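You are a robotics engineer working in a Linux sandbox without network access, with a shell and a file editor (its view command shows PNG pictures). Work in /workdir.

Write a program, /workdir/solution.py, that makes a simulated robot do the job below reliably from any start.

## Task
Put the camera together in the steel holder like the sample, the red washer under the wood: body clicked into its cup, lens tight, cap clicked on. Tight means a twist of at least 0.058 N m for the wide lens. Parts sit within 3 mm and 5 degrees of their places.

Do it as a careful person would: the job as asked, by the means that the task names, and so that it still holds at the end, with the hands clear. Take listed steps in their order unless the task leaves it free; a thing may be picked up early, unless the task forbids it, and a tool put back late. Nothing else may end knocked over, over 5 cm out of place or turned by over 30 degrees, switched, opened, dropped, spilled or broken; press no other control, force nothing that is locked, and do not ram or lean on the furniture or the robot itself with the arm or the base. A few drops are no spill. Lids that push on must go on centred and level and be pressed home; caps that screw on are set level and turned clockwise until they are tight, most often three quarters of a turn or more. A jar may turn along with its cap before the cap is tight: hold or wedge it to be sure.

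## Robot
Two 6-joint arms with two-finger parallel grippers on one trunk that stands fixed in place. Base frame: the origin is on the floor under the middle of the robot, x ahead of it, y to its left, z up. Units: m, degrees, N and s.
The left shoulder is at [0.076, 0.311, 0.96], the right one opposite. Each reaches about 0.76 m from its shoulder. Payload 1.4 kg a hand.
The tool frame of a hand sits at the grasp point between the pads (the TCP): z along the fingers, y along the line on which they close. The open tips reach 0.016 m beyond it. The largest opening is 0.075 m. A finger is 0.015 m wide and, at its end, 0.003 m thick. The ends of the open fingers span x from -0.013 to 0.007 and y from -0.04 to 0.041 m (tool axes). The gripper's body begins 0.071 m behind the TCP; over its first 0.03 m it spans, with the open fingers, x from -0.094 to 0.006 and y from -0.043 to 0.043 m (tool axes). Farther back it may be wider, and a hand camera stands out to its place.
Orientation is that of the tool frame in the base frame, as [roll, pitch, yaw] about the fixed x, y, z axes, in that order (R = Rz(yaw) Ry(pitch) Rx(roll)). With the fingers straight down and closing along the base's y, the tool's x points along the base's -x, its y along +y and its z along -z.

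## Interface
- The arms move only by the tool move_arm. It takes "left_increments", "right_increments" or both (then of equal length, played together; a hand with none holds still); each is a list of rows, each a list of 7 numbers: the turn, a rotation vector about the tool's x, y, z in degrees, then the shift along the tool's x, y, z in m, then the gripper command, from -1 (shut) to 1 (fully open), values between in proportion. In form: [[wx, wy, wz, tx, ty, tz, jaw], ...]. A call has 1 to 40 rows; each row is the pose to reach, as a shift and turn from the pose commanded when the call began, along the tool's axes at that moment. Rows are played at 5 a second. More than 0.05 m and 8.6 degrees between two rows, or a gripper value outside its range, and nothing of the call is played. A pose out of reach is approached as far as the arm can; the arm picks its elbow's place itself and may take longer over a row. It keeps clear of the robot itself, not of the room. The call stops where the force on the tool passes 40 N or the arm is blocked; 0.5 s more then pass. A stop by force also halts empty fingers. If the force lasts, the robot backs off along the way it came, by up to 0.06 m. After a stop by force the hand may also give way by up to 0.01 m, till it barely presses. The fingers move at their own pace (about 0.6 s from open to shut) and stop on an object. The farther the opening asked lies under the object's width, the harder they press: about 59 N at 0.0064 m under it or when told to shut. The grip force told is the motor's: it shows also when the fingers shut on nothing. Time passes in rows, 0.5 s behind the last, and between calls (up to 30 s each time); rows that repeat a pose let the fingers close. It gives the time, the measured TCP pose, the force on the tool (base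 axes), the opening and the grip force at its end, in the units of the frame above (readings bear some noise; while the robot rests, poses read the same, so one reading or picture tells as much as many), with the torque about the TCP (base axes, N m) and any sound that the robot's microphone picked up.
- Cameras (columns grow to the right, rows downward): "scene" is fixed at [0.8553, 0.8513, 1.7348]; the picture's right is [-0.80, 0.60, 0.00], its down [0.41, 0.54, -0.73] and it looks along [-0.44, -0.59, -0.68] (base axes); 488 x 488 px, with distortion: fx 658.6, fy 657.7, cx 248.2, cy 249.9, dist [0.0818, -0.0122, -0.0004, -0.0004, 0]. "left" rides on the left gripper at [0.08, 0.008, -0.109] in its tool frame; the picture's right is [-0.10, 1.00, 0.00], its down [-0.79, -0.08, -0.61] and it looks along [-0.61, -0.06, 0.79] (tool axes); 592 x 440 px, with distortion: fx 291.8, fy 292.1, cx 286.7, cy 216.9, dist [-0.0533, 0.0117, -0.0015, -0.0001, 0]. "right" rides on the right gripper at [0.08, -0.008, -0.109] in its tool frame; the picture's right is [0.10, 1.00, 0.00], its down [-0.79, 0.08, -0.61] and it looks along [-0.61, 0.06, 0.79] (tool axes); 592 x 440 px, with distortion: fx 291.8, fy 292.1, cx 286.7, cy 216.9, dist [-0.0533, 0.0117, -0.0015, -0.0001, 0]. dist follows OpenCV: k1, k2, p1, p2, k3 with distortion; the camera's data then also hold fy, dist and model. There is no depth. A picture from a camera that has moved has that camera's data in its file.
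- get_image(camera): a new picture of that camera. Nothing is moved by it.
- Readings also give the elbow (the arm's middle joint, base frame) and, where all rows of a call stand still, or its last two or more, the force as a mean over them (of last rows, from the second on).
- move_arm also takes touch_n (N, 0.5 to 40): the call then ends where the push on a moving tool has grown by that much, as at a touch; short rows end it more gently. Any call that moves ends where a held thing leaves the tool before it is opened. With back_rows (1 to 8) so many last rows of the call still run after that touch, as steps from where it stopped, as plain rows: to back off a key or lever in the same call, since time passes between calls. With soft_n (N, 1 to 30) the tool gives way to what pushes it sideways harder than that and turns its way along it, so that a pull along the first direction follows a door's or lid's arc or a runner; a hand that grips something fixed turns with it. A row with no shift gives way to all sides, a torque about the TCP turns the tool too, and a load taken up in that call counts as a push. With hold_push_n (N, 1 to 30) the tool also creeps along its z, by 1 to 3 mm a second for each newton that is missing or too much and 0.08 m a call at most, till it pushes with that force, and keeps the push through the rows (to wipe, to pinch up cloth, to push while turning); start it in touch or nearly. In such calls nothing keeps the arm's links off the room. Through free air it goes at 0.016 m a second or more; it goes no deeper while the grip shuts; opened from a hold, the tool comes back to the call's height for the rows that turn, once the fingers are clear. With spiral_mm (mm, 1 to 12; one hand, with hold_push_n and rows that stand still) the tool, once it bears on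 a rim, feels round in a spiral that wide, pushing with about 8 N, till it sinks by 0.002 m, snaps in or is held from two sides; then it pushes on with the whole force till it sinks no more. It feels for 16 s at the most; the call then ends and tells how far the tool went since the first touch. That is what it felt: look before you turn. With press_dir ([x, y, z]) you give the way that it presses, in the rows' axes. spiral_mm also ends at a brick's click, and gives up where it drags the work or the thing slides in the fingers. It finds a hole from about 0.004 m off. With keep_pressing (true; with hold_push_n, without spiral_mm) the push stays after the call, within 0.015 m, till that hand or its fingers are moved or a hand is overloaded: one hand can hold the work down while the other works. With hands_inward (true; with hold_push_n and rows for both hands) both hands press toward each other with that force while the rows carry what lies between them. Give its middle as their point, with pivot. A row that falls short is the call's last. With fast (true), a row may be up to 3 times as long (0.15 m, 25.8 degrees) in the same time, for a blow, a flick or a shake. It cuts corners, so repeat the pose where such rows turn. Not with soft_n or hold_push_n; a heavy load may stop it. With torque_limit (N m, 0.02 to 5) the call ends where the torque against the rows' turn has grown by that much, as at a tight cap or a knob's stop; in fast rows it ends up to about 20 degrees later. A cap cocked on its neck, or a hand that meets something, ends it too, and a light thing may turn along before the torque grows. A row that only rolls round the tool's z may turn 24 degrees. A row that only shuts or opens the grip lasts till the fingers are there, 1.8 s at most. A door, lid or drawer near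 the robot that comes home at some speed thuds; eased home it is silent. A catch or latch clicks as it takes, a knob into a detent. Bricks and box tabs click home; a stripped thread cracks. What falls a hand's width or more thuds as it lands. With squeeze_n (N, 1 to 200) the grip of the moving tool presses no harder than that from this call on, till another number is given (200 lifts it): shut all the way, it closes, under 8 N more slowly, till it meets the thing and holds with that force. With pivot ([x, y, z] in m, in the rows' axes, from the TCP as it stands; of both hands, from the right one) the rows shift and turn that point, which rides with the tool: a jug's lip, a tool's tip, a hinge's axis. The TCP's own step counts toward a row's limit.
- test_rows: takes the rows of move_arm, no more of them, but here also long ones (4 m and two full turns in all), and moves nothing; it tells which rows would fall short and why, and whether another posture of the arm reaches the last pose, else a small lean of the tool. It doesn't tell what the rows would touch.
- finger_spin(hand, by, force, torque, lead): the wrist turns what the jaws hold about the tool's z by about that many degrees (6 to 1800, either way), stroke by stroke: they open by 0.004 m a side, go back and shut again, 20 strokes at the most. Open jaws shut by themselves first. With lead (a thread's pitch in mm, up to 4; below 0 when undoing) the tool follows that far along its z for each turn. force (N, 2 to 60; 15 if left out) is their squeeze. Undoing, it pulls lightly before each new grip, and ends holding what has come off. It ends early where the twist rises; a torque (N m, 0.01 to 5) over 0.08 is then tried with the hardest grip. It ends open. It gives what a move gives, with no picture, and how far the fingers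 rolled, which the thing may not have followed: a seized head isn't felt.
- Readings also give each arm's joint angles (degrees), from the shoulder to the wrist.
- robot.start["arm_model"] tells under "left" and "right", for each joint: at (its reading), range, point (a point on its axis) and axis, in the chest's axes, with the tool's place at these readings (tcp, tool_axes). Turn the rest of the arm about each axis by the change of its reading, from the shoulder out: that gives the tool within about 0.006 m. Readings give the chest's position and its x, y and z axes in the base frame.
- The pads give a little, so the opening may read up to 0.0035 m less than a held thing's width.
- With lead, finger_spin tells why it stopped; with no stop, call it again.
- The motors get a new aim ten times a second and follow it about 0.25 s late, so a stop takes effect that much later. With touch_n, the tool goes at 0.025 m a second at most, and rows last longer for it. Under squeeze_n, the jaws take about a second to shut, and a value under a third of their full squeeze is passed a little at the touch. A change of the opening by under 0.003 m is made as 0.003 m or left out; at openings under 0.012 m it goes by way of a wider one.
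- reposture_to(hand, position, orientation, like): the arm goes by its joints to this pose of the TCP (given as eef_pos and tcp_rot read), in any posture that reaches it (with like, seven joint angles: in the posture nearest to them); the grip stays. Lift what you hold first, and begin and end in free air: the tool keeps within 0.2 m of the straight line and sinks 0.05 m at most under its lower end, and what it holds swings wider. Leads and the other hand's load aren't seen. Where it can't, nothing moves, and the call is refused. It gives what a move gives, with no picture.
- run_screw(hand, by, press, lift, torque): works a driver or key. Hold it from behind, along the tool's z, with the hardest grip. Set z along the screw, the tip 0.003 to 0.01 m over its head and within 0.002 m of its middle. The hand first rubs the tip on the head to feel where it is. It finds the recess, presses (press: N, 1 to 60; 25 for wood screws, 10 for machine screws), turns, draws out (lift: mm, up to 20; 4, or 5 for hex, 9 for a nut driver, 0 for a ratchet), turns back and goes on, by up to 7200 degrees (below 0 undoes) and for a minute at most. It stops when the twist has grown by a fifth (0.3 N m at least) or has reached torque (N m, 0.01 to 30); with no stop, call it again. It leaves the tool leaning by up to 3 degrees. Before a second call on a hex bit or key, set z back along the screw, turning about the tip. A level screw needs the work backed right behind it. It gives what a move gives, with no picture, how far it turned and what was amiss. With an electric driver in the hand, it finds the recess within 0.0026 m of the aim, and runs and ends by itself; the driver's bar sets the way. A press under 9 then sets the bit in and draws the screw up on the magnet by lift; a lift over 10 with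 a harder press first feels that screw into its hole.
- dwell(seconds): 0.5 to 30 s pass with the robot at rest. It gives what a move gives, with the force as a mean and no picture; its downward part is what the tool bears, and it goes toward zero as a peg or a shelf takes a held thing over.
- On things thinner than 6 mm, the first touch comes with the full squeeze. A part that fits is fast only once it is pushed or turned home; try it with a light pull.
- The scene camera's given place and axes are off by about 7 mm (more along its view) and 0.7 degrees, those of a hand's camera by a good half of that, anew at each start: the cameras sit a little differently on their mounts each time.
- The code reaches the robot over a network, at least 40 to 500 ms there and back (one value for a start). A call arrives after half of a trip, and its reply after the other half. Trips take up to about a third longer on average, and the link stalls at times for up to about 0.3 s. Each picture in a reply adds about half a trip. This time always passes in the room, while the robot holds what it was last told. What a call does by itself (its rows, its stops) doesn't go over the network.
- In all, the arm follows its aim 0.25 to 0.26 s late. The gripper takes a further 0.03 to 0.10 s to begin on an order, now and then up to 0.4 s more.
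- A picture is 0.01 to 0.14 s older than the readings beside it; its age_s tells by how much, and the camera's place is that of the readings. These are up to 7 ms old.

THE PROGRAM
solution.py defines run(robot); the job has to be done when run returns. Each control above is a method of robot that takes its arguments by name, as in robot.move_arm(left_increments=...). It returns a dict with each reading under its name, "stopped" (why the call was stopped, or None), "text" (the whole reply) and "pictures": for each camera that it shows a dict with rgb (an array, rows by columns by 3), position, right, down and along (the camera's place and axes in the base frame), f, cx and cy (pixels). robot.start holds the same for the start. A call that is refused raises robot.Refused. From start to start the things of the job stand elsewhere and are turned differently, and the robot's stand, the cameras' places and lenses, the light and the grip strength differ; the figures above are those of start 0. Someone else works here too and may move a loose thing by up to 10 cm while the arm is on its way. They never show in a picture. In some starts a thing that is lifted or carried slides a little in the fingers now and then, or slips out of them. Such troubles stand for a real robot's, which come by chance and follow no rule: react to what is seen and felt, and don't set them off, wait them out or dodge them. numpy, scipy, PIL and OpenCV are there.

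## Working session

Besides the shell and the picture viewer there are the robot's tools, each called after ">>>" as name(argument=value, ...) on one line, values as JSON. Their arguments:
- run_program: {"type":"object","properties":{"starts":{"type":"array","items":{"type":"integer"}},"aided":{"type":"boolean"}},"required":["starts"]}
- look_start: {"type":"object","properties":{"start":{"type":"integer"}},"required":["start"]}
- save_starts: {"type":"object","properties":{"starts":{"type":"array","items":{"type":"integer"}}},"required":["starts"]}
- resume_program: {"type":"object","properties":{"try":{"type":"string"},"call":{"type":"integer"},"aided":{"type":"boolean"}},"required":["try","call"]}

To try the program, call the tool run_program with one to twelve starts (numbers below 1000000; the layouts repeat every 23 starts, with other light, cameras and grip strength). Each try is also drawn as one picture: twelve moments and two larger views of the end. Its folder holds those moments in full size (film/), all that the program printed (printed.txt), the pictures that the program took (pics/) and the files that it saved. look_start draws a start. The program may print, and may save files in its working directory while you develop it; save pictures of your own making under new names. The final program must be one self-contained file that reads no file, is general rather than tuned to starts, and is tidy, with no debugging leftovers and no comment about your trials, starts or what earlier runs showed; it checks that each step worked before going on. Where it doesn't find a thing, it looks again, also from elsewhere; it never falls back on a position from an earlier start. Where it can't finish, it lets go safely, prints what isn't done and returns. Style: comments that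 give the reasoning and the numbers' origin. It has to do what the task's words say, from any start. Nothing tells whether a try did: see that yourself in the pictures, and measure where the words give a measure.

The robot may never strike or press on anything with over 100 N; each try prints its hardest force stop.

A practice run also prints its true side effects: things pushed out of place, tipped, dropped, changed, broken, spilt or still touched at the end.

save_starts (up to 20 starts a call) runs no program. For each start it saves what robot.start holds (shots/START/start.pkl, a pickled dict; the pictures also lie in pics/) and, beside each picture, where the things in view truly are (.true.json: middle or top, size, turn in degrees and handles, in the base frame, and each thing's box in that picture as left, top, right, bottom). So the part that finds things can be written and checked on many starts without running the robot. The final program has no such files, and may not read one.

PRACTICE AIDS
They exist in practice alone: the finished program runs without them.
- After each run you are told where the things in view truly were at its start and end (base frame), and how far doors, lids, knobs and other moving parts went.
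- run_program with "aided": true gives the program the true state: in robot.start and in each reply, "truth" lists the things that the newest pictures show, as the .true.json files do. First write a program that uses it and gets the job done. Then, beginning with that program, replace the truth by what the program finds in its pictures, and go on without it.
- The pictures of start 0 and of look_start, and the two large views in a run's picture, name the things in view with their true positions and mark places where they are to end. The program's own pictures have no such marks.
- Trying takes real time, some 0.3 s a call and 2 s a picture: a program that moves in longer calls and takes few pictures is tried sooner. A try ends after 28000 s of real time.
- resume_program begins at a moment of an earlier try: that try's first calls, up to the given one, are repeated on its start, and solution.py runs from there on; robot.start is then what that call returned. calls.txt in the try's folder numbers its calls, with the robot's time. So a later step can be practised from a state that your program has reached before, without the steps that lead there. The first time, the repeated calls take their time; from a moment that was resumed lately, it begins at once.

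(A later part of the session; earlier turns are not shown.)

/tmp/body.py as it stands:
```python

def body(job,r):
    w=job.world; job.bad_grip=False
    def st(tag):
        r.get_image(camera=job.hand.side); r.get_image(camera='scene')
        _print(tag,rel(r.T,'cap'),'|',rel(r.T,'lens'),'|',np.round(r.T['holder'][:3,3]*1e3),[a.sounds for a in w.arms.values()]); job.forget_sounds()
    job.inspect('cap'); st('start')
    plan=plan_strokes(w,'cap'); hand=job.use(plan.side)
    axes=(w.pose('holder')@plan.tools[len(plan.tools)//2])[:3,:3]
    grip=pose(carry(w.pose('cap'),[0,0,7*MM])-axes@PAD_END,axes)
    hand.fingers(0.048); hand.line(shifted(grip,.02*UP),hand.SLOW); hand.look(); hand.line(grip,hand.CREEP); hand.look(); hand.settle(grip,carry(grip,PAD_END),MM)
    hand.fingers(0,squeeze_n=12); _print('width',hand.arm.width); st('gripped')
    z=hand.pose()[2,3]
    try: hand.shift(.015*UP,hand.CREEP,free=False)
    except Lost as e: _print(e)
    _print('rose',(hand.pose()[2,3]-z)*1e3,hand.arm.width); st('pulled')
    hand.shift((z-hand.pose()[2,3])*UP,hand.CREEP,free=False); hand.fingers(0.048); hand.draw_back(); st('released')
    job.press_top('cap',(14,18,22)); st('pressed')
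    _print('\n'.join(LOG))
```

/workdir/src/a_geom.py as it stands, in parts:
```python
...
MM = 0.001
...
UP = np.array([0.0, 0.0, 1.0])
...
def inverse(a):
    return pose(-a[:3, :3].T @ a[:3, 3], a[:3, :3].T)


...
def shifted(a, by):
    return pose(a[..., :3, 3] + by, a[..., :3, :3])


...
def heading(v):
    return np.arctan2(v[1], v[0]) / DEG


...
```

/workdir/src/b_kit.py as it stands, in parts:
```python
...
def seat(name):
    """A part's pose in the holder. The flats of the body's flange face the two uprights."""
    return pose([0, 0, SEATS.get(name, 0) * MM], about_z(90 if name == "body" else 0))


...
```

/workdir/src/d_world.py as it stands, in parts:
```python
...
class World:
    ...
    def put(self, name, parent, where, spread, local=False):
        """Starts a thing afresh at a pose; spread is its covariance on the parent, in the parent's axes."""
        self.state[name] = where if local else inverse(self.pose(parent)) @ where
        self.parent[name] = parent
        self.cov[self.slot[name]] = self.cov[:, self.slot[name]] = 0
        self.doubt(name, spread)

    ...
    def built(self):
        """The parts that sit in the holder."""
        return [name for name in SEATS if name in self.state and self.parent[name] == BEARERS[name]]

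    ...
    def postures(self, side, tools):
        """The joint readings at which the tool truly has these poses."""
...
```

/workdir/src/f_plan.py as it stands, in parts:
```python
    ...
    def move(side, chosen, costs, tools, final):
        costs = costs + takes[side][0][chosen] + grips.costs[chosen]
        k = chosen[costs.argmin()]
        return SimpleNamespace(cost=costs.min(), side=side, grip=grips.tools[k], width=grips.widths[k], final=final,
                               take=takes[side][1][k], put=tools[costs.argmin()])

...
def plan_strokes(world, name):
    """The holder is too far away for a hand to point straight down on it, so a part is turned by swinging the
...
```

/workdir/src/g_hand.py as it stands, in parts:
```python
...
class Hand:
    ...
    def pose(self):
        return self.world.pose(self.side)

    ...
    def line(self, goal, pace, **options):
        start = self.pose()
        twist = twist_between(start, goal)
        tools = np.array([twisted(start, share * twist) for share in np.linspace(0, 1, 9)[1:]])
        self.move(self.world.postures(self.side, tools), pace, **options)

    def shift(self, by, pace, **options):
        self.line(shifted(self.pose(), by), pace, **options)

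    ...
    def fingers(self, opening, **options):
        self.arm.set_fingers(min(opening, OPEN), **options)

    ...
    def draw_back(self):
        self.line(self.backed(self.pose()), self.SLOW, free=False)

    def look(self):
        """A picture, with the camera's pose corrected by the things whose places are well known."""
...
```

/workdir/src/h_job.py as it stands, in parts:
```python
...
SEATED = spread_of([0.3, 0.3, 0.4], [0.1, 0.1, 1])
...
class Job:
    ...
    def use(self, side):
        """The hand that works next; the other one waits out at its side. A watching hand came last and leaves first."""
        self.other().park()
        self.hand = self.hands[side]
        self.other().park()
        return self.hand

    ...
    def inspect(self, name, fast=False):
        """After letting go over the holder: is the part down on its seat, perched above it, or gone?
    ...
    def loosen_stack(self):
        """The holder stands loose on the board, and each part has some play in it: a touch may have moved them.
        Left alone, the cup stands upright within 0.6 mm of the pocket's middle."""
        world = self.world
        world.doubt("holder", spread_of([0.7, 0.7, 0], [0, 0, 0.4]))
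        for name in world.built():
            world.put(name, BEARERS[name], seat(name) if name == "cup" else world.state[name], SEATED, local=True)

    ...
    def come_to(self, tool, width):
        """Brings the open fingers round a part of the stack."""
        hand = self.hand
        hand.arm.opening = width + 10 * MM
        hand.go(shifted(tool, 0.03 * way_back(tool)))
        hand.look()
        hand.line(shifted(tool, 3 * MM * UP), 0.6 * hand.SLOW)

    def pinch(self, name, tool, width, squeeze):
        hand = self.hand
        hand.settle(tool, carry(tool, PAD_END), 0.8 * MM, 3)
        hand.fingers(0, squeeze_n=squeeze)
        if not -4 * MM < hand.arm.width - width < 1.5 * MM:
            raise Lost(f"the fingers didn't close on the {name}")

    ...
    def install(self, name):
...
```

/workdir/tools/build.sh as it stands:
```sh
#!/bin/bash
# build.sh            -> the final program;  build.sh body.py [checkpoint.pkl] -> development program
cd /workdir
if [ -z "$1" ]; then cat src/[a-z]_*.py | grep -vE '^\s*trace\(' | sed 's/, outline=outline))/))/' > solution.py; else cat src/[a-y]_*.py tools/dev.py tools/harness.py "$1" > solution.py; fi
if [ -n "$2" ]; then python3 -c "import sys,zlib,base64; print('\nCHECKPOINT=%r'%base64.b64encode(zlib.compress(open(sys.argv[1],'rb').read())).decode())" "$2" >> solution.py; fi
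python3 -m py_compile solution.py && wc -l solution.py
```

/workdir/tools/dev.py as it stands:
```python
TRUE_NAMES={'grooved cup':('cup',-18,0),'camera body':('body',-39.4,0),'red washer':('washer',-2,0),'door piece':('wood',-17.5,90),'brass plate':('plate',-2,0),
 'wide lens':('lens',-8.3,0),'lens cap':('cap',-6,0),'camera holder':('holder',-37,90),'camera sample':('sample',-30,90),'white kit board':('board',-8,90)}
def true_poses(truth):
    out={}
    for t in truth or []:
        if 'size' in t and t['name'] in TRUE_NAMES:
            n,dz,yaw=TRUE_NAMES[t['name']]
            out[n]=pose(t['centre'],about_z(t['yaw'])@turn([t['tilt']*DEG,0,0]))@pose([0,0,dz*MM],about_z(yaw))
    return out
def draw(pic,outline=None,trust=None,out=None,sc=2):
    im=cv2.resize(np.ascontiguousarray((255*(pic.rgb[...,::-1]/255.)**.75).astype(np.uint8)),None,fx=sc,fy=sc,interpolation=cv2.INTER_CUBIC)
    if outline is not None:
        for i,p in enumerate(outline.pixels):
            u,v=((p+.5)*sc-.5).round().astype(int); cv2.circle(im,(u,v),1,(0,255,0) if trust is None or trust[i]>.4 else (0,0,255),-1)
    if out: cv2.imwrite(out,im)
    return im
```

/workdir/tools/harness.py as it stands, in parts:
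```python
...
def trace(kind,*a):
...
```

```bash
cd /workdir; cat src/h_job.py src/z_main.py
```

```text
# ---------------------------------------------------------------- the job

# Squeeze (N) on each part, and its weight (N), which the soft arm has to be led against.
SQUEEZES = {"cup": 25, "body": 50, "washer": 18, "wood": 50, "plate": 20, "lens": 20, "cap": 12}
WEIGHTS = {"cup": 0.2, "body": 0.4, "washer": 0, "wood": 1.0, "plate": 0.2, "lens": 0.15, "cap": 0}
# How far over its seat (mm) a part may rest until it is clicked or screwed down; the body, if on the uprights.
PROUD = {"body": 4, "lens": 2.8, "cap": 1}
# Places on the board (m) to look at. The first four cover the board and the table just before it.
VIEWS = [(-0.08, 0.22), (-0.07, 0.02), (-0.07, -0.02), (-0.08, -0.2), (-0.12, 0.33), (0.06, 0.3), (-0.14, 0.1), (0.07, 0.1),
         (-0.14, -0.1), (-0.12, -0.32), (0.07, -0.07), (0.04, -0.33)]
# How a held part may have slid between the pads since the last picture (mm, degrees): as a rule, and at worst.
SEATED = spread_of([0.3, 0.3, 0.4], [0.1, 0.1, 1])
CREPT, SLID = spread_of([0.7, 0.05, 0.7], [0.2, 1.5, 0.2]), spread_of([6, 0.3, 6], [2, 15, 2])


class Job:
    def __init__(self, robot):
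        left, right = Arm(robot, "left"), Arm(robot, "right")
        left.other, right.other = right, left
        self.world = World(robot, {"left": left, "right": right})
        self.hands = {side: Hand(self.world, side) for side in SIDES}
        self.hand, self.done = self.hands["left"], []
        # How far the lens has been turned on its thread (degrees).
        self.turned = 0
        # Whether the part wouldn't go in as it is held now.
        self.bad_grip = False

    def use(self, side):
        """The hand that works next; the other one waits out at its side. A watching hand came last and leaves first."""
        self.other().park()
        self.hand = self.hands[side]
        self.other().park()
        return self.hand

    def other(self):
        return self.hands[self.hand.arm.other.side]

    def loose(self):
        return [name for name in SEATS if name not in self.world.built() and name != self.hand.held]

    def has_snapped(self, name):
        return name in ("body", "cap") and self.world.told("snap") > 0

    # ------------------------------------------------------------ looking

    def survey(self):
        world = self.world
        for hand in self.hands.values():
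            hand.arm.jump(hand.rest)
            hand.parked = not hand.arm.adrift
        if not any(find_board(world, world.picture(camera)) for camera in ("scene", "scene", "left", "right")):
            raise Stuck("the kit board is nowhere to be seen")
        for x, y in VIEWS[:4]:
            self.view(carry(world.pose("board"), [x, y, 0]), 0.28, 30)
        for name in SEATS:
            self.comb(name, 0.26, 30)

    def view(self, target, distance, slope, aside=0, least=1.15):
        """Looks at a place, by the hand on that half of the board if it can, and updates all loose parts in sight."""
        across = carry(inverse(self.world.pose("board")), target)[1]
        for side in sorted(SIDES, key=lambda side: -SIDES[side] * across):
            tool = view_pose(self.world, side, target, distance, slope, aside)
            if tool is not None:
                hand = self.use(side)
                hand.arm.opening = OPEN
                hand.go(tool)
                review(self.world, hand.look(), self.loose(), least)
                return

    def comb(self, name, *manner):
        """Looks at one place after the other until a part is found, always nearest to where it seems to be."""
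        world, seen = self.world, []
        places = [carry(world.pose("board"), [x, y, 0]) for x, y in VIEWS]
        while places and name not in world.state:
            lead = world.leads.get(name, places[0])
            places.sort(key=lambda place: np.linalg.norm(place - lead))
            is_new = name in world.leads and all(np.linalg.norm(lead - place) > 30 * MM for place in seen)
            seen.append(lead if is_new else places.pop(0))
            self.view(seen[-1], *manner)

    def locate(self, name):
        """Combs the board, then again from other angles and with less asked of the match, and looks on the stack."""
        for manner in [(0.26, 30), (0.2, 40, 30, 1.0), (0.3, 20, -30, 1.0)]:
            self.comb(name, *manner)
        if name not in self.world.state:
            self.view(carry(self.world.pose("holder"), seat(name)[:3, 3]), 0.2, 45)
            self.inspect(name)
        if name not in self.world.state:
            raise Stuck(f"the {name} is nowhere to be seen")

    def sight_held(self):
        """Measures how the part sits in the fingers, with the other hand's camera too if that is watching.
        A slide that one camera can't see the other can, so each gets to have the first word on it."""
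        world, name = self.world, self.hand.held
        if not self.hand.holds():
            raise Lost(f"the {name} has slipped out")
        pictures = [hand.look() for hand in (self.hand, self.other()) if not hand.parked]
        # Between the uprights the cup is too much in their shade for the other hand, but they guide it anyway.
        guided = name == "cup" and self.over_holder(name) and self.height_of(name) < TOPS[name] - 8
        pictures = pictures[:1] if guided else pictures
        state, cov, accounts = world.state, world.cov, []
        for slide, order, handicap in [(CREPT, 1, 0), (SLID, 1, 0.1), (SLID, -1, 0.1)][:len(pictures) + 1]:
            world.state, world.cov = state, cov.copy()
            world.doubt(name, slide)
            for height in (0, TOPS[name] - self.height_of(name)) * bool(guided):
                world.confine(name, "holder", height * MM * UP, 0, GATES[name][0][1] * MM)
            worth, best = -handicap * len(pictures), 0
            for picture in pictures[::order]:
                fit = judged(world, picture, name, 4)
                worth += fit.worth
                if fit.score > 0.3:
                    world.adopt(fit)
                    best = max(best, fit.score)
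            accounts.append(SimpleNamespace(worth=worth, score=best, state=world.state, cov=world.cov))
        best = max(accounts, key=lambda account: account.worth)
        world.adopt(best)
        trace("held", name, *accounts)
        if not best.score:
            raise Lost(f"the {name} can't be made out between the fingers")
        if name == "cup":
            orient_cup(world, pictures[0])

    def watch(self):
        """The hand that holds a part sees it from one side only, so the other hand comes to look from across:
        at flat parts from higher up, for edge-on they show too little."""
        world, other = self.world, self.other()
        target = carry(world.pose("holder"), 85 * MM * UP)
        sight = heading(target - world.pose(self.hand.side + " camera")[:3, 3])
        aside = wrapped(sight + 90 - heading(target - other.arm.base), 180)
        slope = 72 if self.hand.held in ("cup", "body") else 58
        tool = view_pose(world, other.side, target, 0.22, slope, aside, crowded=True)
        trace("watch", sight, None if tool is None else heading(tool[:3, 2]))
        if tool is not None:
            other.arm.opening = OPEN
            with contextlib.suppress(Lost):
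                other.go(tool)

    def inspect(self, name, fast=False):
        """After letting go over the holder: is the part down on its seat, perched above it, or gone?
        One that has been heard or felt to come fast is on its seat, and the picture only tells where exactly."""
        world, bearer = self.world, BEARERS[name]
        world.forget(name)
        picture = self.hand.look()
        home, proud = inverse(seat(bearer)) @ seat(name), PROUD.get(name, 0) * MM
        if fast:
            world.put(name, bearer, home, SEATED + spread_of([0, 0, 0.6], 0), local=True)
            world.fit(picture, [name])
            trace("inspect", name, "fast")
            return
        starts = [(shifted(home, above * UP), spread_of([0.7, 0.7, 1], [1, 1, 3]), 0.1) for above in {0, proud}]
        starts += [(shifted(home, proud * UP + above * MM * UP), spread_of([3, 3, 4], [8, 8, 6]), 0)
                   for above in np.arange(4, TOPS[name] - SEATS[name] + 5, 6)]
        best = best_of(world, picture, name, bearer, starts, whole=False)
        if best.worth < 0.6:
            trace("inspect", name, best)
            world.leads[name], world.fallen = world.pose("holder")[:3, 3], name
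            return
        off = twist_between(home, best.where)
        if np.linalg.norm(off[:3] - np.clip(off[2], 0, proud) * UP) < 2.2 * MM and np.linalg.norm(off[3:5]) < 4 * DEG:
            # A seated part is upright, and the body fills its cup.
            off[3:5], off[:2] = 0, off[:2] * (name != "body")
            world.put(name, bearer, twisted(home, off), SEATED, local=True)
            if proud:
                world.doubt(name, spread_of([0, 0, 2], 0))
                world.fit(picture, [name])
        else:
            world.put(name, "board", world.pose(bearer) @ best.where, spread_of(1.5, 3))
        trace("inspect", name, best, off)

    # ------------------------------------------------------------ taking and putting

    def grip_on(self, name, move):
        """The planned grip on the part as it is now known to lie, turned as little as its symmetry allows."""
        turns = pose(np.zeros(3), spins(2, np.arange(0, 360, 1 if SYMMETRY[name] is ROUND else 180)))
        tools = self.world.pose(name) @ turns @ move.grip
        return tools[np.argmax((tools[:, :3, :3] * move.take[:3, :3]).sum((1, 2)))]

    def take(self, name, move):
        """Comes in on the part in three steps with a look at each, and stops short if it no longer lies as planned."""
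        world, hand = self.world, self.use(move.side)
        hand.arm.opening = min(move.width + COMING, OPEN)
        hand.go(hand.backed(move.take))
        for back in (0.018, 0, None):
            picture = hand.look()
            if back:
                review(world, picture, [other for other in self.loose() if other != name])
            worth = refresh(world, picture, name)
            trace("take", name, worth)
            if worth < 0.75:
                world.lose(name)
                raise Lost(f"the {name} isn't where it was")
            grip = self.grip_on(name, move)
            off = twist_between(move.take, grip)
            if np.linalg.norm(off[:3]) > 7 * MM or np.linalg.norm(off[3:]) > 7 * DEG:
                raise Lost(f"the {name} lies otherwise than was thought")
            if back is not None:
                hand.line(shifted(grip, back * way_back(grip)), 0.6 * hand.SLOW)
        if np.linalg.norm(twist_between(hand.pose(), grip)[:3]) > 12 * MM:
            raise Lost(f"something keeps the hand from the {name}")
        hand.settle(grip, carry(grip, PAD_END), 1.2 * MM, 3)
        lay = inverse(hand.pose()) @ grip @ inverse(move.grip)
        hand.fingers(0, squeeze_n=SQUEEZES[name])
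        # The pads give, so the width reads up to 3.5 mm short.
        if not -4 * MM < hand.arm.width - move.width < 1.5 * MM:
            raise Lost(f"the fingers didn't close on the {name}")
        # The pads centre the part and square it up; along them it stays as it lay.
        planned, centre = inverse(move.grip), carry(move.grip, PAD_END)
        held = shifted(planned, (carry(lay, centre) - carry(planned, centre)) * [1, 0, 1])
        world.put(name, hand.side, held, spread_of([1.5, 0.3, 1.5], [0.7, 2.5, 0.7]), local=True)
        hand.held, hand.held_width, hand.arm.load = name, hand.arm.width, WEIGHTS[name]
        self.bad_grip = False
        hand.shift(0.025 * UP, 0.6 * hand.SLOW, free=False)
        self.sight_held()

    def let_go(self):
        """The part counts as the hand's until that is clear of it, so that it is looked for if the hand is stopped."""
        hand = self.hand
        hand.fingers(hand.arm.width + LEAVING + 1 * MM)
        hand.arm.load = 0
        hand.draw_back()
        hand.held = None

    def still_fits(self, name, move):
        """Raises if the part has slid so far in the fingers, or the holder on the board, that the move has to be
        planned anew. A small slide is enough where the hand has little room at the move's end."""
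        world, held = self.world, self.world.state[name]
        end = move.put @ inverse(move.grip)
        if move.final and np.linalg.norm((end - world.pose("holder"))[:2, 3]) > 12 * MM:
            raise Lost("the holder has been moved")
        room = hand_gaps(obstacles(world, [name]), (end @ inverse(held))[None], self.hand.arm.width)[0]
        if (np.linalg.norm(carry(held @ move.grip, PAD_END) - PAD_END) > 5 * MM or angle_between(held[:3, 2], move.grip[2, :3]) > 6
                or room < -0.5 * MM):
            raise Lost(f"the {name} has slid in the fingers")

    def put_down(self, name, move):
        world, hand = self.world, self.hand
        rest = move.put @ inverse(move.grip)
        self.other().park()
        hand.go(shifted(move.put, 0.025 * UP))
        self.sight_held()
        self.still_fits(name, move)
        hand.line(shifted(rest, 5 * MM * UP) @ inverse(world.state[name]), 0.6 * hand.SLOW)
        self.sight_held()
        hand.line(shifted(rest, -1 * MM * UP) @ inverse(world.state[name]), hand.CREEP, free=False)
        self.let_go()
        world.put(name, "board", rest, spread_of([3, 3, 0.5], [1, 1, 5]))
        review(world, hand.look(), [name])

    def over_seat(self, name, height):
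        """The tool's pose that puts the held part upright on its bearer's axis, its origin at height (mm)."""
        world, bearer = self.world, BEARERS[name]
        holder = world.pose("holder")
        part, stack = inverse(holder) @ world.pose(name), inverse(holder) @ world.pose(bearer)
        yaw = heading((turn(np.cross(part[:3, 2], UP)) @ part[:3, :3])[:, 0])
        if SYMMETRY[name] is HALF_TURN:
            yaw -= wrapped(yaw - heading(seat(name)[:3, 0]), 180)
        centre = stack[:3, 3] + stack[:3, 2] * (height * MM - stack[2, 3])
        return holder @ pose(centre, about_z(yaw)) @ inverse(world.state[name])

    def height_of(self, name):
        return (inverse(self.world.pose("holder")) @ self.world.pose(name))[2, 3] / MM

    def over_holder(self, name):
        return np.linalg.norm((self.world.pose(name) - self.world.pose("holder"))[:2, 3]) < 30 * MM

    def line_up(self, name, move, gate, aside, tolerance):
        """Looks and corrects in turn until the part is 4 mm over a gate, on the shoulder's arc through it."""
        world, hand = self.world, self.hand
        for looks in range(5):
            arc = hand.arc(world.pose(name)[:3, 3])
            goal, before = shifted(self.over_seat(name, gate), aside + 4 * MM * arc / arc[2]), hand.arm.joints
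            if np.linalg.norm(twist_between(hand.pose(), goal)[:3]) > 6 * MM:
                hand.line(goal, hand.CREEP, free=False)
            hand.settle(goal, carry(goal, world.state[name][:3, 3]), tolerance, along=arc)
            if before is hand.arm.joints:
                break
            self.sight_held()
            self.still_fits(name, move)

    def pass_gate(self, name, move, gate, play):
        """Lowers the part just past a narrow place. If it catches there, the soft arm merely rests on it, and rubs
        round by as much as the pictures may err (2 mm). Failing that it is lifted and tried a little to each side.
        Only the body's flange may be left on the uprights, as what it needs is a turn; the result is then False."""
        world, hand = self.world, self.hand

        def is_through():
            self.sight_held()
            self.still_fits(name, move)
            trace("gate", name, gate, self.height_of(name))
            return self.height_of(name) < gate - 2

        for aside in np.array([(0, 0, 0), (0, 0, 0), (-1, 0, 0), (0, 1, 0), (0, -1, 0), (1, 0, 0)]) * 1.5 * MM:
            self.line_up(name, move, gate, aside, np.clip(0.6 * play, 0.6, 1.5) * MM)
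            hand.dip(world.pose(name)[:3, 3], (self.height_of(name) - gate + 4.5) * MM)
            if is_through():
                return True
            hand.rub(aside + (self.over_seat(name, gate - 4.5) @ world.state[name] - world.pose(name))[:3, 3], 2 * MM)
            self.loosen_stack()
            if is_through():
                return True
            if name == "body" and self.height_of(name) < SEATS[name] + PROUD[name] + 2:
                return False
            hand.dip(world.pose(name)[:3, 3], (self.height_of(name) - gate - 4) * MM)
            self.sight_held()
        self.bad_grip = True
        raise Lost(f"the {name} won't go in")

    def put_in(self, name, move):
        hand, bottom = self.hand, SEATS[name] + RELEASES[name]
        self.loosen_stack()
        self.other().park()
        hand.go(shifted(move.put, (TOPS[name] + 8 - bottom) * MM * UP))
        self.watch()
        self.sight_held()
        self.still_fits(name, move)
        self.turned = 0
        is_in = all(self.pass_gate(name, move, gate, play) for gate, play in GATES[name])
        self.other().park()
        if is_in and name == "body":
            self.click_body()
        elif is_in and self.height_of(name) > bottom + 1:
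            hand.line(self.over_seat(name, bottom), hand.CREEP, free=False)
        self.let_go()
        self.loosen_stack()
        self.inspect(name, self.has_snapped(name))

    def loosen_stack(self):
        """The holder stands loose on the board, and each part has some play in it: a touch may have moved them.
        Left alone, the cup stands upright within 0.6 mm of the pocket's middle."""
        world = self.world
        world.doubt("holder", spread_of([0.7, 0.7, 0], [0, 0, 0.4]))
        for name in world.built():
            world.put(name, BEARERS[name], seat(name) if name == "cup" else world.state[name], SEATED, local=True)

    # ------------------------------------------------------------ making parts fast

    def click_body(self):
        """The body is pressed while still in the grip, which guides it; its catch takes some 15 N."""
        self.hand.shift((SEATS["body"] - self.height_of("body")) * MM * UP, self.hand.CREEP, free=False)
        for force in (18, 21, 24, 27, 30):
            if not self.has_snapped("body"):
                self.hand.arm.press(force)
                trace("press", force)

    def come_to(self, tool, width):
        """Brings the open fingers round a part of the stack."""
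        hand = self.hand
        hand.arm.opening = width + 10 * MM
        hand.go(shifted(tool, 0.03 * way_back(tool)))
        hand.look()
        hand.line(shifted(tool, 3 * MM * UP), 0.6 * hand.SLOW)

    def pinch(self, name, tool, width, squeeze):
        hand = self.hand
        hand.settle(tool, carry(tool, PAD_END), 0.8 * MM, 3)
        hand.fingers(0, squeeze_n=squeeze)
        if not -4 * MM < hand.arm.width - width < 1.5 * MM:
            raise Lost(f"the fingers didn't close on the {name}")

    def turn_body(self):
        """No picture shows where the flange's flats are if the body has rolled in the fingers, or has lain on the
        flange's round. So it is turned by a good half turn, slowly and led down by 4 mm. It sinks between the uprights
        as its flats come by, and from then on the pads slip, at about 0.1 N m."""
        world, plan = self.world, plan_strokes(self.world, "body")
        hand, width = self.use(plan.side), 2 * SHAPES["body"][2].r
        self.come_to(world.pose("holder") @ plan.tools[0], width)
        for _ in range(int(200 / strides(plan.tools)[1].sum()) + 1):
            self.loosen_stack()
            hand.look()
            tools = world.pose("holder") @ plan.tools
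            self.pinch("body", tools[0], width, 15)
            hand.move(world.postures(hand.side, shifted(tools, -4 * MM * UP)), hand.SLOW, free=False)
            hand.fingers(width + 10 * MM)
            hand.move(world.postures(hand.side, tools[::-1]), hand.BRISK)
            trace("turned", "body")
        hand.draw_back()

    def press_top(self, name, forces):
        """Presses on the middle of a part's top with the shut fingertips, harder each time, until it snaps."""
        world, tip = self.world, np.array([6, 0, 15.5]) * MM
        plan = plan_strokes(world, name)
        hand, axes = self.use(plan.side), (world.pose("holder") @ plan.tools[len(plan.tools) // 2])[:3, :3]

        def above(height):
            return pose(carry(world.pose(name), [0, 0, HULLS[name][:, 2].max() + height]) - axes @ tip, axes)

        hand.go(above(25 * MM))
        hand.fingers(0, squeeze_n=20)
        hand.look()
        hand.line(above(4 * MM), 0.6 * hand.SLOW)
        hand.look()
        hand.settle(above(4 * MM), carry(above(4 * MM), tip), 0.8 * MM)
        hand.line(above(0), hand.CREEP, free=False)
        for force in forces:
            if not self.has_snapped(name):
                hand.arm.press(force)
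                trace("press", force)
        hand.draw_back()
        self.loosen_stack()
        hand.fingers(OPEN)
        self.inspect(name, self.has_snapped(name))

    def tighten_lens(self):
        """Turns the lens clockwise stroke by stroke until it is felt to be tight. Its thread (1 mm a turn) takes
        1080 degrees, and 24 more bring the 0.058 N m asked for. The pads slip at 0.12 to 0.2 N m, which spares it."""
        world, plan = self.world, plan_strokes(self.world, "lens")
        hand, width = self.use(plan.side), 2 * SHAPES["lens"][0].r

        def arc():
            tools = shifted(world.pose("holder") @ plan.tools, world.pose("lens")[:3, 3] - carry(world.pose("holder"), seat("lens")[:3, 3]))
            # The last strokes are of 45 degrees, or slipping pads would walk off the lens.
            return tools[:10] if self.turned > 1020 else tools

        twists, felt, late = [0.02], [], []
        self.come_to(arc()[0], width)
        while True:
            self.loosen_stack()
            hand.look()
            tools = arc()
            self.pinch("lens", tools[0], width, SQUEEZES["lens"])
            # One call for the whole stroke: the growth of the torque is counted from each call's start.
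            start = hand.pose()
            stopped = hand.arm.follow(world.postures(hand.side, tools[1:]), 0.029, torque_limit=0.12 if any(felt[-1:]) else 0.08)
            swing = -twist_between(start, hand.pose())[5] / DEG
            self.turned += swing
            world.state["lens"] = shifted(world.state["lens"], -swing / 360 * MM * UP * (self.turned < 1100))
            # The motors' friction can hide the rise from the robot's stop. It then shows at the stroke's end,
            # against the free strokes' readings, which scatter by 0.04 N m.
            rise = hand.arm.twist - np.median(twists[:8])
            felt.append(bool(stopped) or rise > 0.07)
            twists.append(hand.arm.twist)
            if self.turned > 1100 and not stopped:
                late.append(rise)
            hand.fingers(width + 10 * MM)
            trace("stroke", self.turned, stopped, twists[-1], felt[-1])
            if stopped and "torque" not in stopped and "left the tool" not in stopped:
                raise Lost(stopped)
            # Friction can also feign a rise, so it has to be felt twice, and before the thread's end four times.
            # The mean of five strokes scatters less than half as much, so a smaller rise can be told in it.
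            if (sum(felt[-3:]) >= 2 and self.turned > 1150) or sum(felt[-5:]) >= 4 or (len(late) >= 5 and np.mean(late[-5:]) > 0.045):
                break
            if self.turned > 2400:
                raise Stuck("the lens turns without getting tight")
            reached = np.argmax((tools[:, :3, :3] * hand.pose()[:3, :3]).sum((1, 2)))
            hand.move(world.postures(hand.side, tools[reached::-1]), hand.BRISK)
        hand.draw_back()
        self.loosen_stack()
        self.inspect("lens", fast=self.turned > 1100)
        if self.turned > 1100 or ("lens" in world.built() and self.height_of("lens") < SEATS["lens"] + 0.3 * PROUD["lens"]):
            self.done.append("lens")

    # ------------------------------------------------------------ one part after the other

    def advance(self, name):
        """The next step for a part, from whatever state it is in."""
        world, hand = self.world, self.hand
        if name in world.built():
            if name == "lens":
                self.tighten_lens()
            elif name == "cap" and not self.has_snapped(name):
                self.press_top(name, (10, 14, 18, 22, 26))
            elif name == "body" and not self.has_snapped(name):
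                self.turn_body()
                self.press_top(name, (18, 22, 26, 30))
            else:
                self.done.append(name)
        elif name not in world.state:
            self.locate(name)
        else:
            move = plan_move(world, name, hand.held and hand.side, hand.held_width, 200 * bool(hand.held and self.bad_grip))
            trace("plan", name, move)
            if move is None:
                raise Stuck(f"there is no way to take the {name} from where it lies")
            if not hand.held:
                self.take(name, move)
                self.still_fits(name, move)
            (self.put_in if move.final else self.put_down)(name, move)

    def recover(self, name, again):
        """Gets the hand clear after a mishap. What it no longer holds has to be looked for again."""
        world, hand = self.world, self.hand
        self.other().park()
        hand.fingers(hand.arm.opening)
        if hand.holds() and not self.has_snapped(name):
            depth = (TOPS[name] - self.height_of(name)) * self.over_holder(name)
            # A thin ring that has tipped on the body would jam if pulled; let go, it can only slide on down.
            if depth < 2 or not (again or name in POSTS):
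                hand.shift(max(depth + 8, 0) * MM * UP, hand.CREEP, free=False)
                return
        dropped = hand.held
        hand.fingers(max(hand.arm.opening, max(hand.arm.width, hand.held_width if dropped else 0) + LEAVING))
        hand.held, hand.arm.load = None, 0
        if dropped:
            world.lose(name)
            world.fallen = name
        try:
            hand.draw_back()
        except Lost:
            # A second try has the fingers wider open. If that is stopped as well, the next move seeks another way out.
            if not again:
                raise
        if name in world.built() or (dropped and np.linalg.norm(world.leads[name] - world.pose("holder")[:3, 3]) < 60 * MM):
            self.loosen_stack()
            self.inspect(name, self.has_snapped(name) or (name == "lens" and self.turned > 1100))

    def install(self, name):
        self.world.mishaps, self.world.fallen = [], None
        for arm in self.world.arms.values():
            arm.reports = []
        troubles = 0
        for _ in range(24):
            try:
                if troubles:
                    self.recover(name, troubles > 1)
                    troubles = 0
                self.advance(name)
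            except Lost as trouble:
                print(f"{name}: {trouble}")
                self.world.mishaps.append(self.hand.pose())
                troubles += 1
            if name in self.done:
                return
        raise Stuck(f"the {name} couldn't be fitted")

    def withdraw(self):
        """Leaves nothing in the fingers and both hands at rest, however far the job has got."""
        world, hand, name = self.world, self.hand, self.hand.held
        with contextlib.suppress(Lost):
            if name:
                self.recover(name, False)
            move = hand.held and plan_move(world, name, hand.side, hand.held_width, np.inf)
            if move:
                self.put_down(name, move)
        with contextlib.suppress(Lost):
            if hand.held:
                self.let_go()
        for each in (hand, self.other()):
            with contextlib.suppress(Lost):
                each.park()


def run(robot):
    job = Job(robot)
    try:
        job.survey()
        for name in SEATS:
            job.install(name)
    except (Stuck, Lost) as trouble:
        print(f"Giving up: {trouble}. Not done:", ", ".join(name for name in SEATS if name not in job.done))
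    job.withdraw()
```

```bash
cd /workdir; cat > tools/turntest.py <<'EOF'

def body(job,r):
    r.limit=3000
    world=job.world; orig=Job.turn_body; real=lambda: orig(job)
    def many():
        real(); job.hand.look(); trace('TURNED','body')
        for steps in STEPS:
            plan=plan_strokes(world,'body'); hand=job.use(plan.side); tools=world.pose('holder')@plan.tools
            n=min(steps,len(tools)-1)
            job.come_to(tools[n],0.022); job.pinch('body',tools[n],0.022,30)
            hand.shift(7*MM*UP,hand.CREEP,free=False)
            hand.move(world.postures(hand.side,shifted(tools[n::-1],7*MM*UP)),hand.SLOW,free=False)
            hand.line(shifted(tools[0],1*MM*UP),hand.CREEP,free=False)
            hand.fingers(0.03); hand.draw_back(); job.loosen_stack(); job.inspect('body')
            trace('SET','body',n*5,len(tools),world.built())
            if 'body' not in world.built(): world.put('body','cup',inverse(seat('cup'))@shifted(seat('body'),4*MM*UP),SEATED,local=True)
            real(); job.hand.look(); trace('TURNED','body',r.T['holder'][:2,3]*1e3,heading(r.T['holder'][:3,0]))
    STEPS=[18,4,9,14,2,17]
    def once(self):
        Job.turn_body=orig; many()
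    Job.turn_body=once
    job.install('body'); trace('END','body',job.done)
    job.install('washer'); trace('END','washer',job.done)
EOF
tools/build.sh tools/turntest.py /tmp/ck.pkl; cat tools/harness.py
```

```text
2324 solution.py

# ================= development harness
import pickle, traceback, io
SNAP=True
np.set_printoptions(precision=1,suppress=True,linewidth=200)
LIMIT=1100
class Limit(Exception): pass
class Spy:
    def __init__(s,robot):
        s.r=robot; s.start=robot.start; s.Refused=robot.Refused; s.log=[]; s.T=true_poses(robot.start.get('truth')); s.n=0; s.job=None; s.limit=LIMIT; s.snaps=[]
    def __getattr__(s,name):
        def call(**k):
            if s.n>=s.limit: raise Limit()
            out=getattr(s.r,name)(**k); s.n+=1
            s.T.update(true_poses(out.get('truth')))
            for p in out['pictures'].values():
                s.pic=p
                if s.job and SNAP:
                    b=io.BytesIO(); _P(b).dump((s.job,s.T,s.n,None)); s.snaps.append((s.n,k.get('camera'),{a:v for a,v in p.items() if a!='rgb'},b.getvalue()))
            s.log.append((name,k,{a:b for a,b in out.items() if a!='pictures'},{h:a.command for h,a in s.job.world.arms.items()} if s.job else None))
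            for l in out['text'].split('\n'):
                if 'reach' in l or 'stopped' in l or 'short' in l or 'heard' in l:
                    LOG.append('   !%d %s'%(s.n,l[:160]))

            return out
        return call
def rel(T,a,b='holder'):
    r=inverse(T[b])@T[a]
    return '%s %s t%.0f y%.0f'%(a,' '.join('%.1f'%v for v in r[:3,3]*1e3),angle_between(r[:3,2],UP),heading(r[:3,0]))
def est(job,a,b='holder'):
    return rel({a:job.world.pose(a),b:job.world.pose(b)},a,b)
LOG=[]; CAND=[]
def trace(kind,*a):
    r=SPY[0]; job=r.job; w=job.world
    if kind=='candidate': CAND[:]=a; return
    if kind=='travel':
        if CAND[3]>1.5 or CAND[0]>1 or CAND[1]>1: LOG.append('%d travel out%d back%d lift%d lack%.1f ends %.1f %.1f min %.1f'%(r.n,*CAND))
        return
    def f(x):
        if isinstance(x,SimpleNamespace):
            d=x.__dict__
            if 'final' in d: return '%s %s c%.1f w%.0f take(h%.0f l%.0f) put(h%.0f l%.0f)'%(x.side,'final' if x.final else 'relay',x.cost,x.width*1e3,heading(x.take[:3,2]),angle_between(x.take[:3,2],-UP),heading(x.put[:3,2]),angle_between(x.put[:3,2],-UP))
            return '['+' '.join('%s%.2f'%(k[0],d[k]) for k in ('worth','score','in_sight') if k in d)+']'
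        if isinstance(x,float): return '%.1f'%x if abs(x)>2 else '%.2f'%x
        if isinstance(x,np.ndarray) and x.shape==(6,): return str(np.r_[x[:3]*1e3,x[3:]/DEG])
        return str(x)[:60]
    t='%d %s %s'%(r.n,kind,' '.join(map(f,a)))
    n=a[0] if a and isinstance(a[0],str) else 'lens' if kind in('stroke','lens') else None
    if n in r.T and 'holder' in r.T and kind!='plan':
        t+=' T:'+rel(r.T,n)[len(n):]+(' E:'+est(job,n)[len(n):] if n in w.state else '')
    LOG.append(t)
SPY=[]
class _P(pickle.Pickler):
    def persistent_id(s,o):
        if isinstance(o,Spy): return 'spy'
        if isinstance(o,type) and globals().get(o.__name__) is o and o.__module__==Spy.__module__: return o.__name__
class _U(pickle.Unpickler):
    def persistent_load(s,k): return s.spy if k=='spy' else globals()[k]
def save(job,r,tag):
    with open('ck_%s_%d.pkl'%(tag,r.n),'wb') as f: _P(f).dump((job,r.T,r.n,r.__dict__.get('extra')))
def restore(spy):
    import io,base64,zlib
    u=_U(io.BytesIO(zlib.decompress(base64.b64decode(CHECKPOINT)))); u.spy=spy
    job,spy.T,spy.n,spy.extra=u.load(); return job
def run(robot):
    spy=Spy(robot); SPY.append(spy); job=restore(spy) if 'CHECKPOINT' in globals() else Job(spy); spy.job=job
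    try: body(job,spy)
    except Exception as e: LOG.append(traceback.format_exc(limit=-4)); _print('CRASH',repr(e)[:100])
    finally: pickle.dump(spy.log,open('log.pkl','wb')); pickle.dump(spy.snaps,open('snaps.pkl','wb')); open('trace.txt','w').write('\n'.join(LOG)+'\n')
import sys
_print=print
def print(*a,**k):
    LOG.append('## %d '%SPY[0].n+' '.join(map(str,a)))
```

>>> resume_program(try="045_start160", call=139, aided=true)

```text
start 160: the program ran to its end; ended at 1692 s after 390 calls; force stops 0; side effects: none; picture: runs/049_start160/film.png
truly, at the start (base frame, m): grooved cup middle [0.491, 0.387, 0.765], turned -174.0 degrees; red washer middle [0.49, 0.265, 0.767], turned -90.0 degrees; door piece middle [0.436, -0.163, 0.775], turned 112.0 degrees; brass plate middle [0.585, 0.27, 0.767], turned -90.0 degrees; camera body middle [0.63, 0.183, 0.772], turned 152.0 degrees; wide lens middle [0.446, 0.148, 0.766], turned -140.0 degrees; lens cap middle [0.444, -0.018, 0.764], turned 123.0 degrees; white kit board middle [0.545, 0.06, 0.766], turned -90.0 degrees; camera sample middle [0.593, -0.13, 0.788], turned -90.0 degrees; camera holder middle [0.605, 0.06, 0.795], turned -90.0 degrees
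truly, at the end (base frame, m): grooved cup middle [0.604, 0.06, 0.788], turned 78.0 degrees; red washer middle [0.604, 0.06, 0.813], turned -45.0 degrees; door piece middle [0.436, -0.163, 0.775], turned 112.0 degrees; brass plate middle [0.586, 0.27, 0.767], turned -90.0 degrees; camera body middle [0.604, 0.06, 0.823], turned -90.0 degrees; wide lens middle [0.446, 0.148, 0.766], turned -140.0 degrees; lens cap middle [0.444, -0.018, 0.764], turned 123.0 degrees; camera holder middle [0.604, 0.06, 0.795], turned -88.0 degrees; white kit board middle [0.545, 0.06, 0.766], turned -90.0 degrees; camera sample middle [0.593, -0.13, 0.788], turned -90.0 degrees; usb cable middle [0.837, 0.133, 0.755]; camera antenna middle [0.838, 0.2, 0.817], turned to 1.3 degrees (shut 0.0, open 90.0); twist tie middle [0.844, 0.138, 0.756]; fisheye lens middle [0.851, 0.208, 0.835], turned -90.0 degrees; focus ring middle [0.851, 0.208, 0.824], turned to 60.0 degrees (shut 0.0, open 120.0); big usb plug middle [0.853, 0.167, 0.754], turned -19.0 degrees
truly, parts that move: camera antenna turns from 0 (shut) to 90 (open) degrees: 1.3 at the start, 1.3 to 1.3 on the way, 1.3 at the end; focus ring turns from 0 (shut) to 120 (open) degrees: 60 at the start, 60 to 60 on the way, 60 at the end; left mouse button turns from 0 (shut) to 2 (open) degrees: -0 at the start, -0 to -0 on the way, -0 at the end; right mouse button turns from 0 (shut) to 2 (open) degrees: -0 at the start, -0 to -0 on the way, -0 at the end; down arrow key slides from 0 (shut) to 2 (open) mm: -0 at the start, -0 to -0 on the way, -0 at the end; right arrow key slides from 0 (shut) to 2 (open) mm: -0 at the start, -0 to -0 on the way, -0 at the end; left arrow key slides from 0 (shut) to 2 (open) mm: -0 at the start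, -0 to -0 on the way, -0 at the end
```

```bash
cd /workdir; cut -c1-200 runs/049_start160/trace.txt | grep -vE 'held|travel'
```

```text
139 plan body left final c0.5 w22 take(h-10 l70) put(h-10 l70)
142 watch -11.5 73.5
## 146 body: the body has slid in the fingers
150 plan body left final c4.4 w22 take(h-10 l70) put(h-10 l64)
151 watch -11.6 73.5
161 gate body 53 48.4 T: -1.7 -0.2 48.6 t1 y106 E: -1.4 0.7 48.4 t1 y91
168 gate body 47.5 43.0 T: -0.7 -0.2 42.6 t1 y105 E: -1.2 1.2 43.0 t2 y91
177 gate body 29.7 28.8 T: -0.7 -0.2 28.6 t1 y104 E: -0.6 0.6 28.8 t1 y91
181 gate body 29.7 28.7 T: -0.7 -2.2 28.6 t1 y104 E: -0.6 -1.0 28.7 t1 y91
186 inspect body [w1.59] [-0.  -0.   3.5  0.   0.   0.1] T: -0.7 -2.2 28.6 t1 y103 E: -0.2 -0.9 28.6 t0 y90
198 turned body T: 0.0 -1.0 26.6 t0 y87 E: -0.3 -1.3 29.1 t0 y90
206 turned body T: 0.0 0.0 26.6 t0 y86 E: -0.7 -1.0 27.8 t0 y90
214 turned body T: 0.0 0.0 26.6 t0 y87 E: -1.0 -0.5 27.6 t0 y90
216 TURNED body T: 0.0 0.0 26.6 t0 y87 E: -1.2 -0.3 27.7 t0 y90
231 inspect body [w1.46] [-0.   0.   4.   0.   0.   0.1] T: -0.0 -2.4 28.6 t2 y178 E: 0.1 -0.4 28.8 t0 y90
231 SET body 90 19 ['cup', 'body'] T: -0.0 -2.4 28.6 t2 y178 E: 0.1 -0.4 28.8 t0 y90
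241 turned body T: 0.0 1.0 26.6 t0 y91 E: -0.3 -0.6 29.6 t0 y90
251 turned body T: 0.0 1.0 26.6 t0 y87 E: -0.9 0.2 27.7 t0 y90
260 turned body T: 0.0 1.0 26.6 t0 y86 E: -1.1 0.2 27.6 t0 y90
262 TURNED body [605.  60.] 0.00 T: 0.0 1.0 26.6 t0 y86 E: -1.2 0.3 27.7 t0 y90
275 inspect body [w1.53] [-0.   0.   3.8  0.   0.   0. ] T: -1.3 -0.4 28.6 t2 y105 E: -0.0 -0.0 28.8 t0 y90
275 SET body 20 19 ['cup', 'body'] T: -1.3 -0.4 28.6 t2 y105 E: -0.0 -0.0 28.8 t0 y90
286 turned body T: -0.4 0.3 29.6 t2 y15 E: -0.3 -0.1 29.3 t0 y90
295 turned body T: 0.7 0.2 28.6 t1 y-74 E: -0.2 -0.9 29.4 t0 y90
302 turned body T: 0.0 0.0 26.6 t0 y-92 E: -0.9 -0.1 29.7 t0 y90
304 TURNED body [605.  60.] 0.00 T: 0.0 0.0 26.6 t0 y-92 E: -1.0 -0.2 29.5 t0 y90
316 inspect body [w1.51] [-0.   0.   4.2  0.   0.  -0.2] T: 0.0 0.0 29.6 t0 y-47 E: -0.1 0.2 28.9 t0 y90
316 SET body 45 19 ['cup', 'body'] T: 0.0 0.0 29.6 t0 y-47 E: -0.1 0.2 28.9 t0 y90
329 turned body T: 0.0 1.0 26.6 t0 y-93 E: -0.5 0.0 29.9 t0 y90
337 turned body T: 1.0 1.0 26.6 t0 y-93 E: -1.0 0.3 27.8 t0 y90
344 turned body T: 1.0 1.0 26.6 t0 y-93 E: -1.1 0.5 27.8 t0 y90
346 TURNED body [605.  60.] 0.00 T: 1.0 1.0 26.6 t0 y-93 E: -1.2 0.4 27.8 t0 y90
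357 inspect body [w1.49] [-0.  -0.   2.9  0.   0.   0.1] T: 0.0 0.0 26.6 t0 y-88 E: -0.2 0.1 26.5 t0 y90
357 SET body 70 19 ['cup', 'body'] T: 0.0 0.0 26.6 t0 y-88 E: -0.2 0.1 26.5 t0 y90
367 turned body T: 0.0 1.0 26.6 t0 y-94 E: -0.4 0.1 27.0 t0 y90
377 turned body T: 0.0 1.0 26.6 t0 y-93 E: -0.6 0.5 27.1 t0 y90
386 turned body T: 0.0 1.0 26.6 t0 y-91 E: -0.8 0.6 27.4 t0 y90
388 TURNED body [605.  60.] 0.00 T: 0.0 1.0 26.6 t0 y-91 E: -0.9 0.4 27.5 t0 y90
401 inspect body [w1.54] [-0.  -0.   3.4  0.   0.  -0.1] T: 0.0 0.0 28.6 t0 y-82 E: 0.0 -0.4 28.2 t0 y90
401 SET body 10 19 ['cup', 'body'] T: 0.0 0.0 28.6 t0 y-82 E: 0.0 -0.4 28.2 t0 y90
412 turned body T: 0.0 0.0 26.6 t0 y-93 E: -0.3 -0.6 28.6 t0 y90
422 turned body T: 0.0 1.0 26.6 t0 y-93 E: -0.6 -0.2 27.6 t0 y90
432 turned body T: 0.0 1.0 26.6 t0 y-94 E: -0.8 -0.1 27.3 t0 y90
434 TURNED body [605.  60.] 0.00 T: 0.0 1.0 26.6 t0 y-94 E: -1.0 0.1 27.3 t0 y90
446 inspect body [w1.50] [-0.  -0.   3.8  0.   0.  -0.3] T: 0.5 -0.6 29.6 t1 y-52 E: 0.2 -1.0 28.0 t0 y90
446 SET body 85 19 ['cup', 'body'] T: 0.5 -0.6 29.6 t1 y-52 E: 0.2 -1.0 28.0 t0 y90
457 turned body T: 0.0 1.0 26.6 t0 y-93 E: 0.2 -1.2 29.0 t0 y90
467 turned body T: 0.0 1.0 26.6 t0 y-93 E: -0.7 -0.3 27.8 t0 y90
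476 turned body T: 0.0 1.0 26.6 t0 y-94 E: -0.8 -0.3 27.7 t0 y90
478 TURNED body [604.  60.] 2.0 T: 0.0 1.0 26.6 t0 y-94 E: -1.0 -0.2 27.6 t0 y90
485 press 18
   !486 heard: snap
486 press 22
489 inspect body fast T: 0.0 0.0 25.6 t0 y-92 E: -0.2 0.2 24.3 t0 y90
489 END body ['cup', 'body'] T: 0.0 0.0 25.6 t0 y-92 E: -0.2 0.2 24.3 t0 y90
489 plan washer left final c1.4 w38 take(h-68 l50) put(h-28 l50)
491 take washer 1.59 T: -105.8 208.8 7.0 t0 y-92 E: -108.1 208.3 7.1 t1 y-2
493 take washer 1.52 T: -105.8 208.8 7.0 t0 y-92 E: -108.0 207.8 7.1 t0 y-2
495 take washer 1.36 T: -105.8 208.8 7.0 t0 y-92 E: -108.0 207.8 7.0 t0 y-2
500 watch -30.0 63.6
513 gate washer 104 99.9 T: 0.1 1.0 99.0 t1 y-48 E: -0.9 0.6 99.9 t1 y-29
523 gate washer 87.5 83.9 T: -1.0 0.0 83.0 t0 y-47 E: -1.2 0.2 83.9 t1 y-29
529 inspect washer [w1.57] [-0.1 -0.   0.3  0.   0.   0. ] T: 0.0 0.0 53.0 t0 y-47 E: -0.4 0.0 53.2 t0 y-0
529 END washer ['cup', 'body', 'washer'] T: 0.0 0.0 53.0 t0 y-47 E: -0.4 0.0 53.2 t0 y-0
```

```bash
cd /workdir; mkdir -p keep/src_049; cp src/*.py keep/src_049/; tools/build.sh tools/full.py; cat tools/full.py; cat tools/sm.sh
```

```text
2312 solution.py

def body(job,r):
    try:
        if 'board' not in job.world.state: job.survey(); save(job,r,'survey')
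        for n in SEATS:
            if n in job.done: continue
            job.install(n); save(job,r,n)
    except (Stuck,Lost) as e: print('STUCK',e)
    job.withdraw()
    if r.T:
        r.get_image(camera='scene')
        for n in SEATS: LOG.append('END '+rel(r.T,n))
    _print('done',len(job.done),'calls',r.n,'lost',sum(l.startswith('##') for l in LOG))
#!/bin/bash
# summary of a batch: sm.sh 030
for d in /workdir/runs/$1_start*; do echo "== $(basename $d)"; grep -E '^##|^END|Traceback|Error' $d/trace.txt | grep -v '^## [0-9]*    !' | cut -c1-${2:-90} | awk '/^END/{printf "%s | ",substr($0,5); e=1; next} {print} END{if(e)print ""}'
awk '$2=="gate"{k=$3 $4; if(!(k in c))o[++n]=k; c[k]++} $2=="plan"{p=p" "$3"@"$1} END{for(i=1;i<=n;i++) if(c[o[i]]>1) printf "%s:%d ",o[i],c[o[i]]; print "|"p}' $d/trace.txt; done
```

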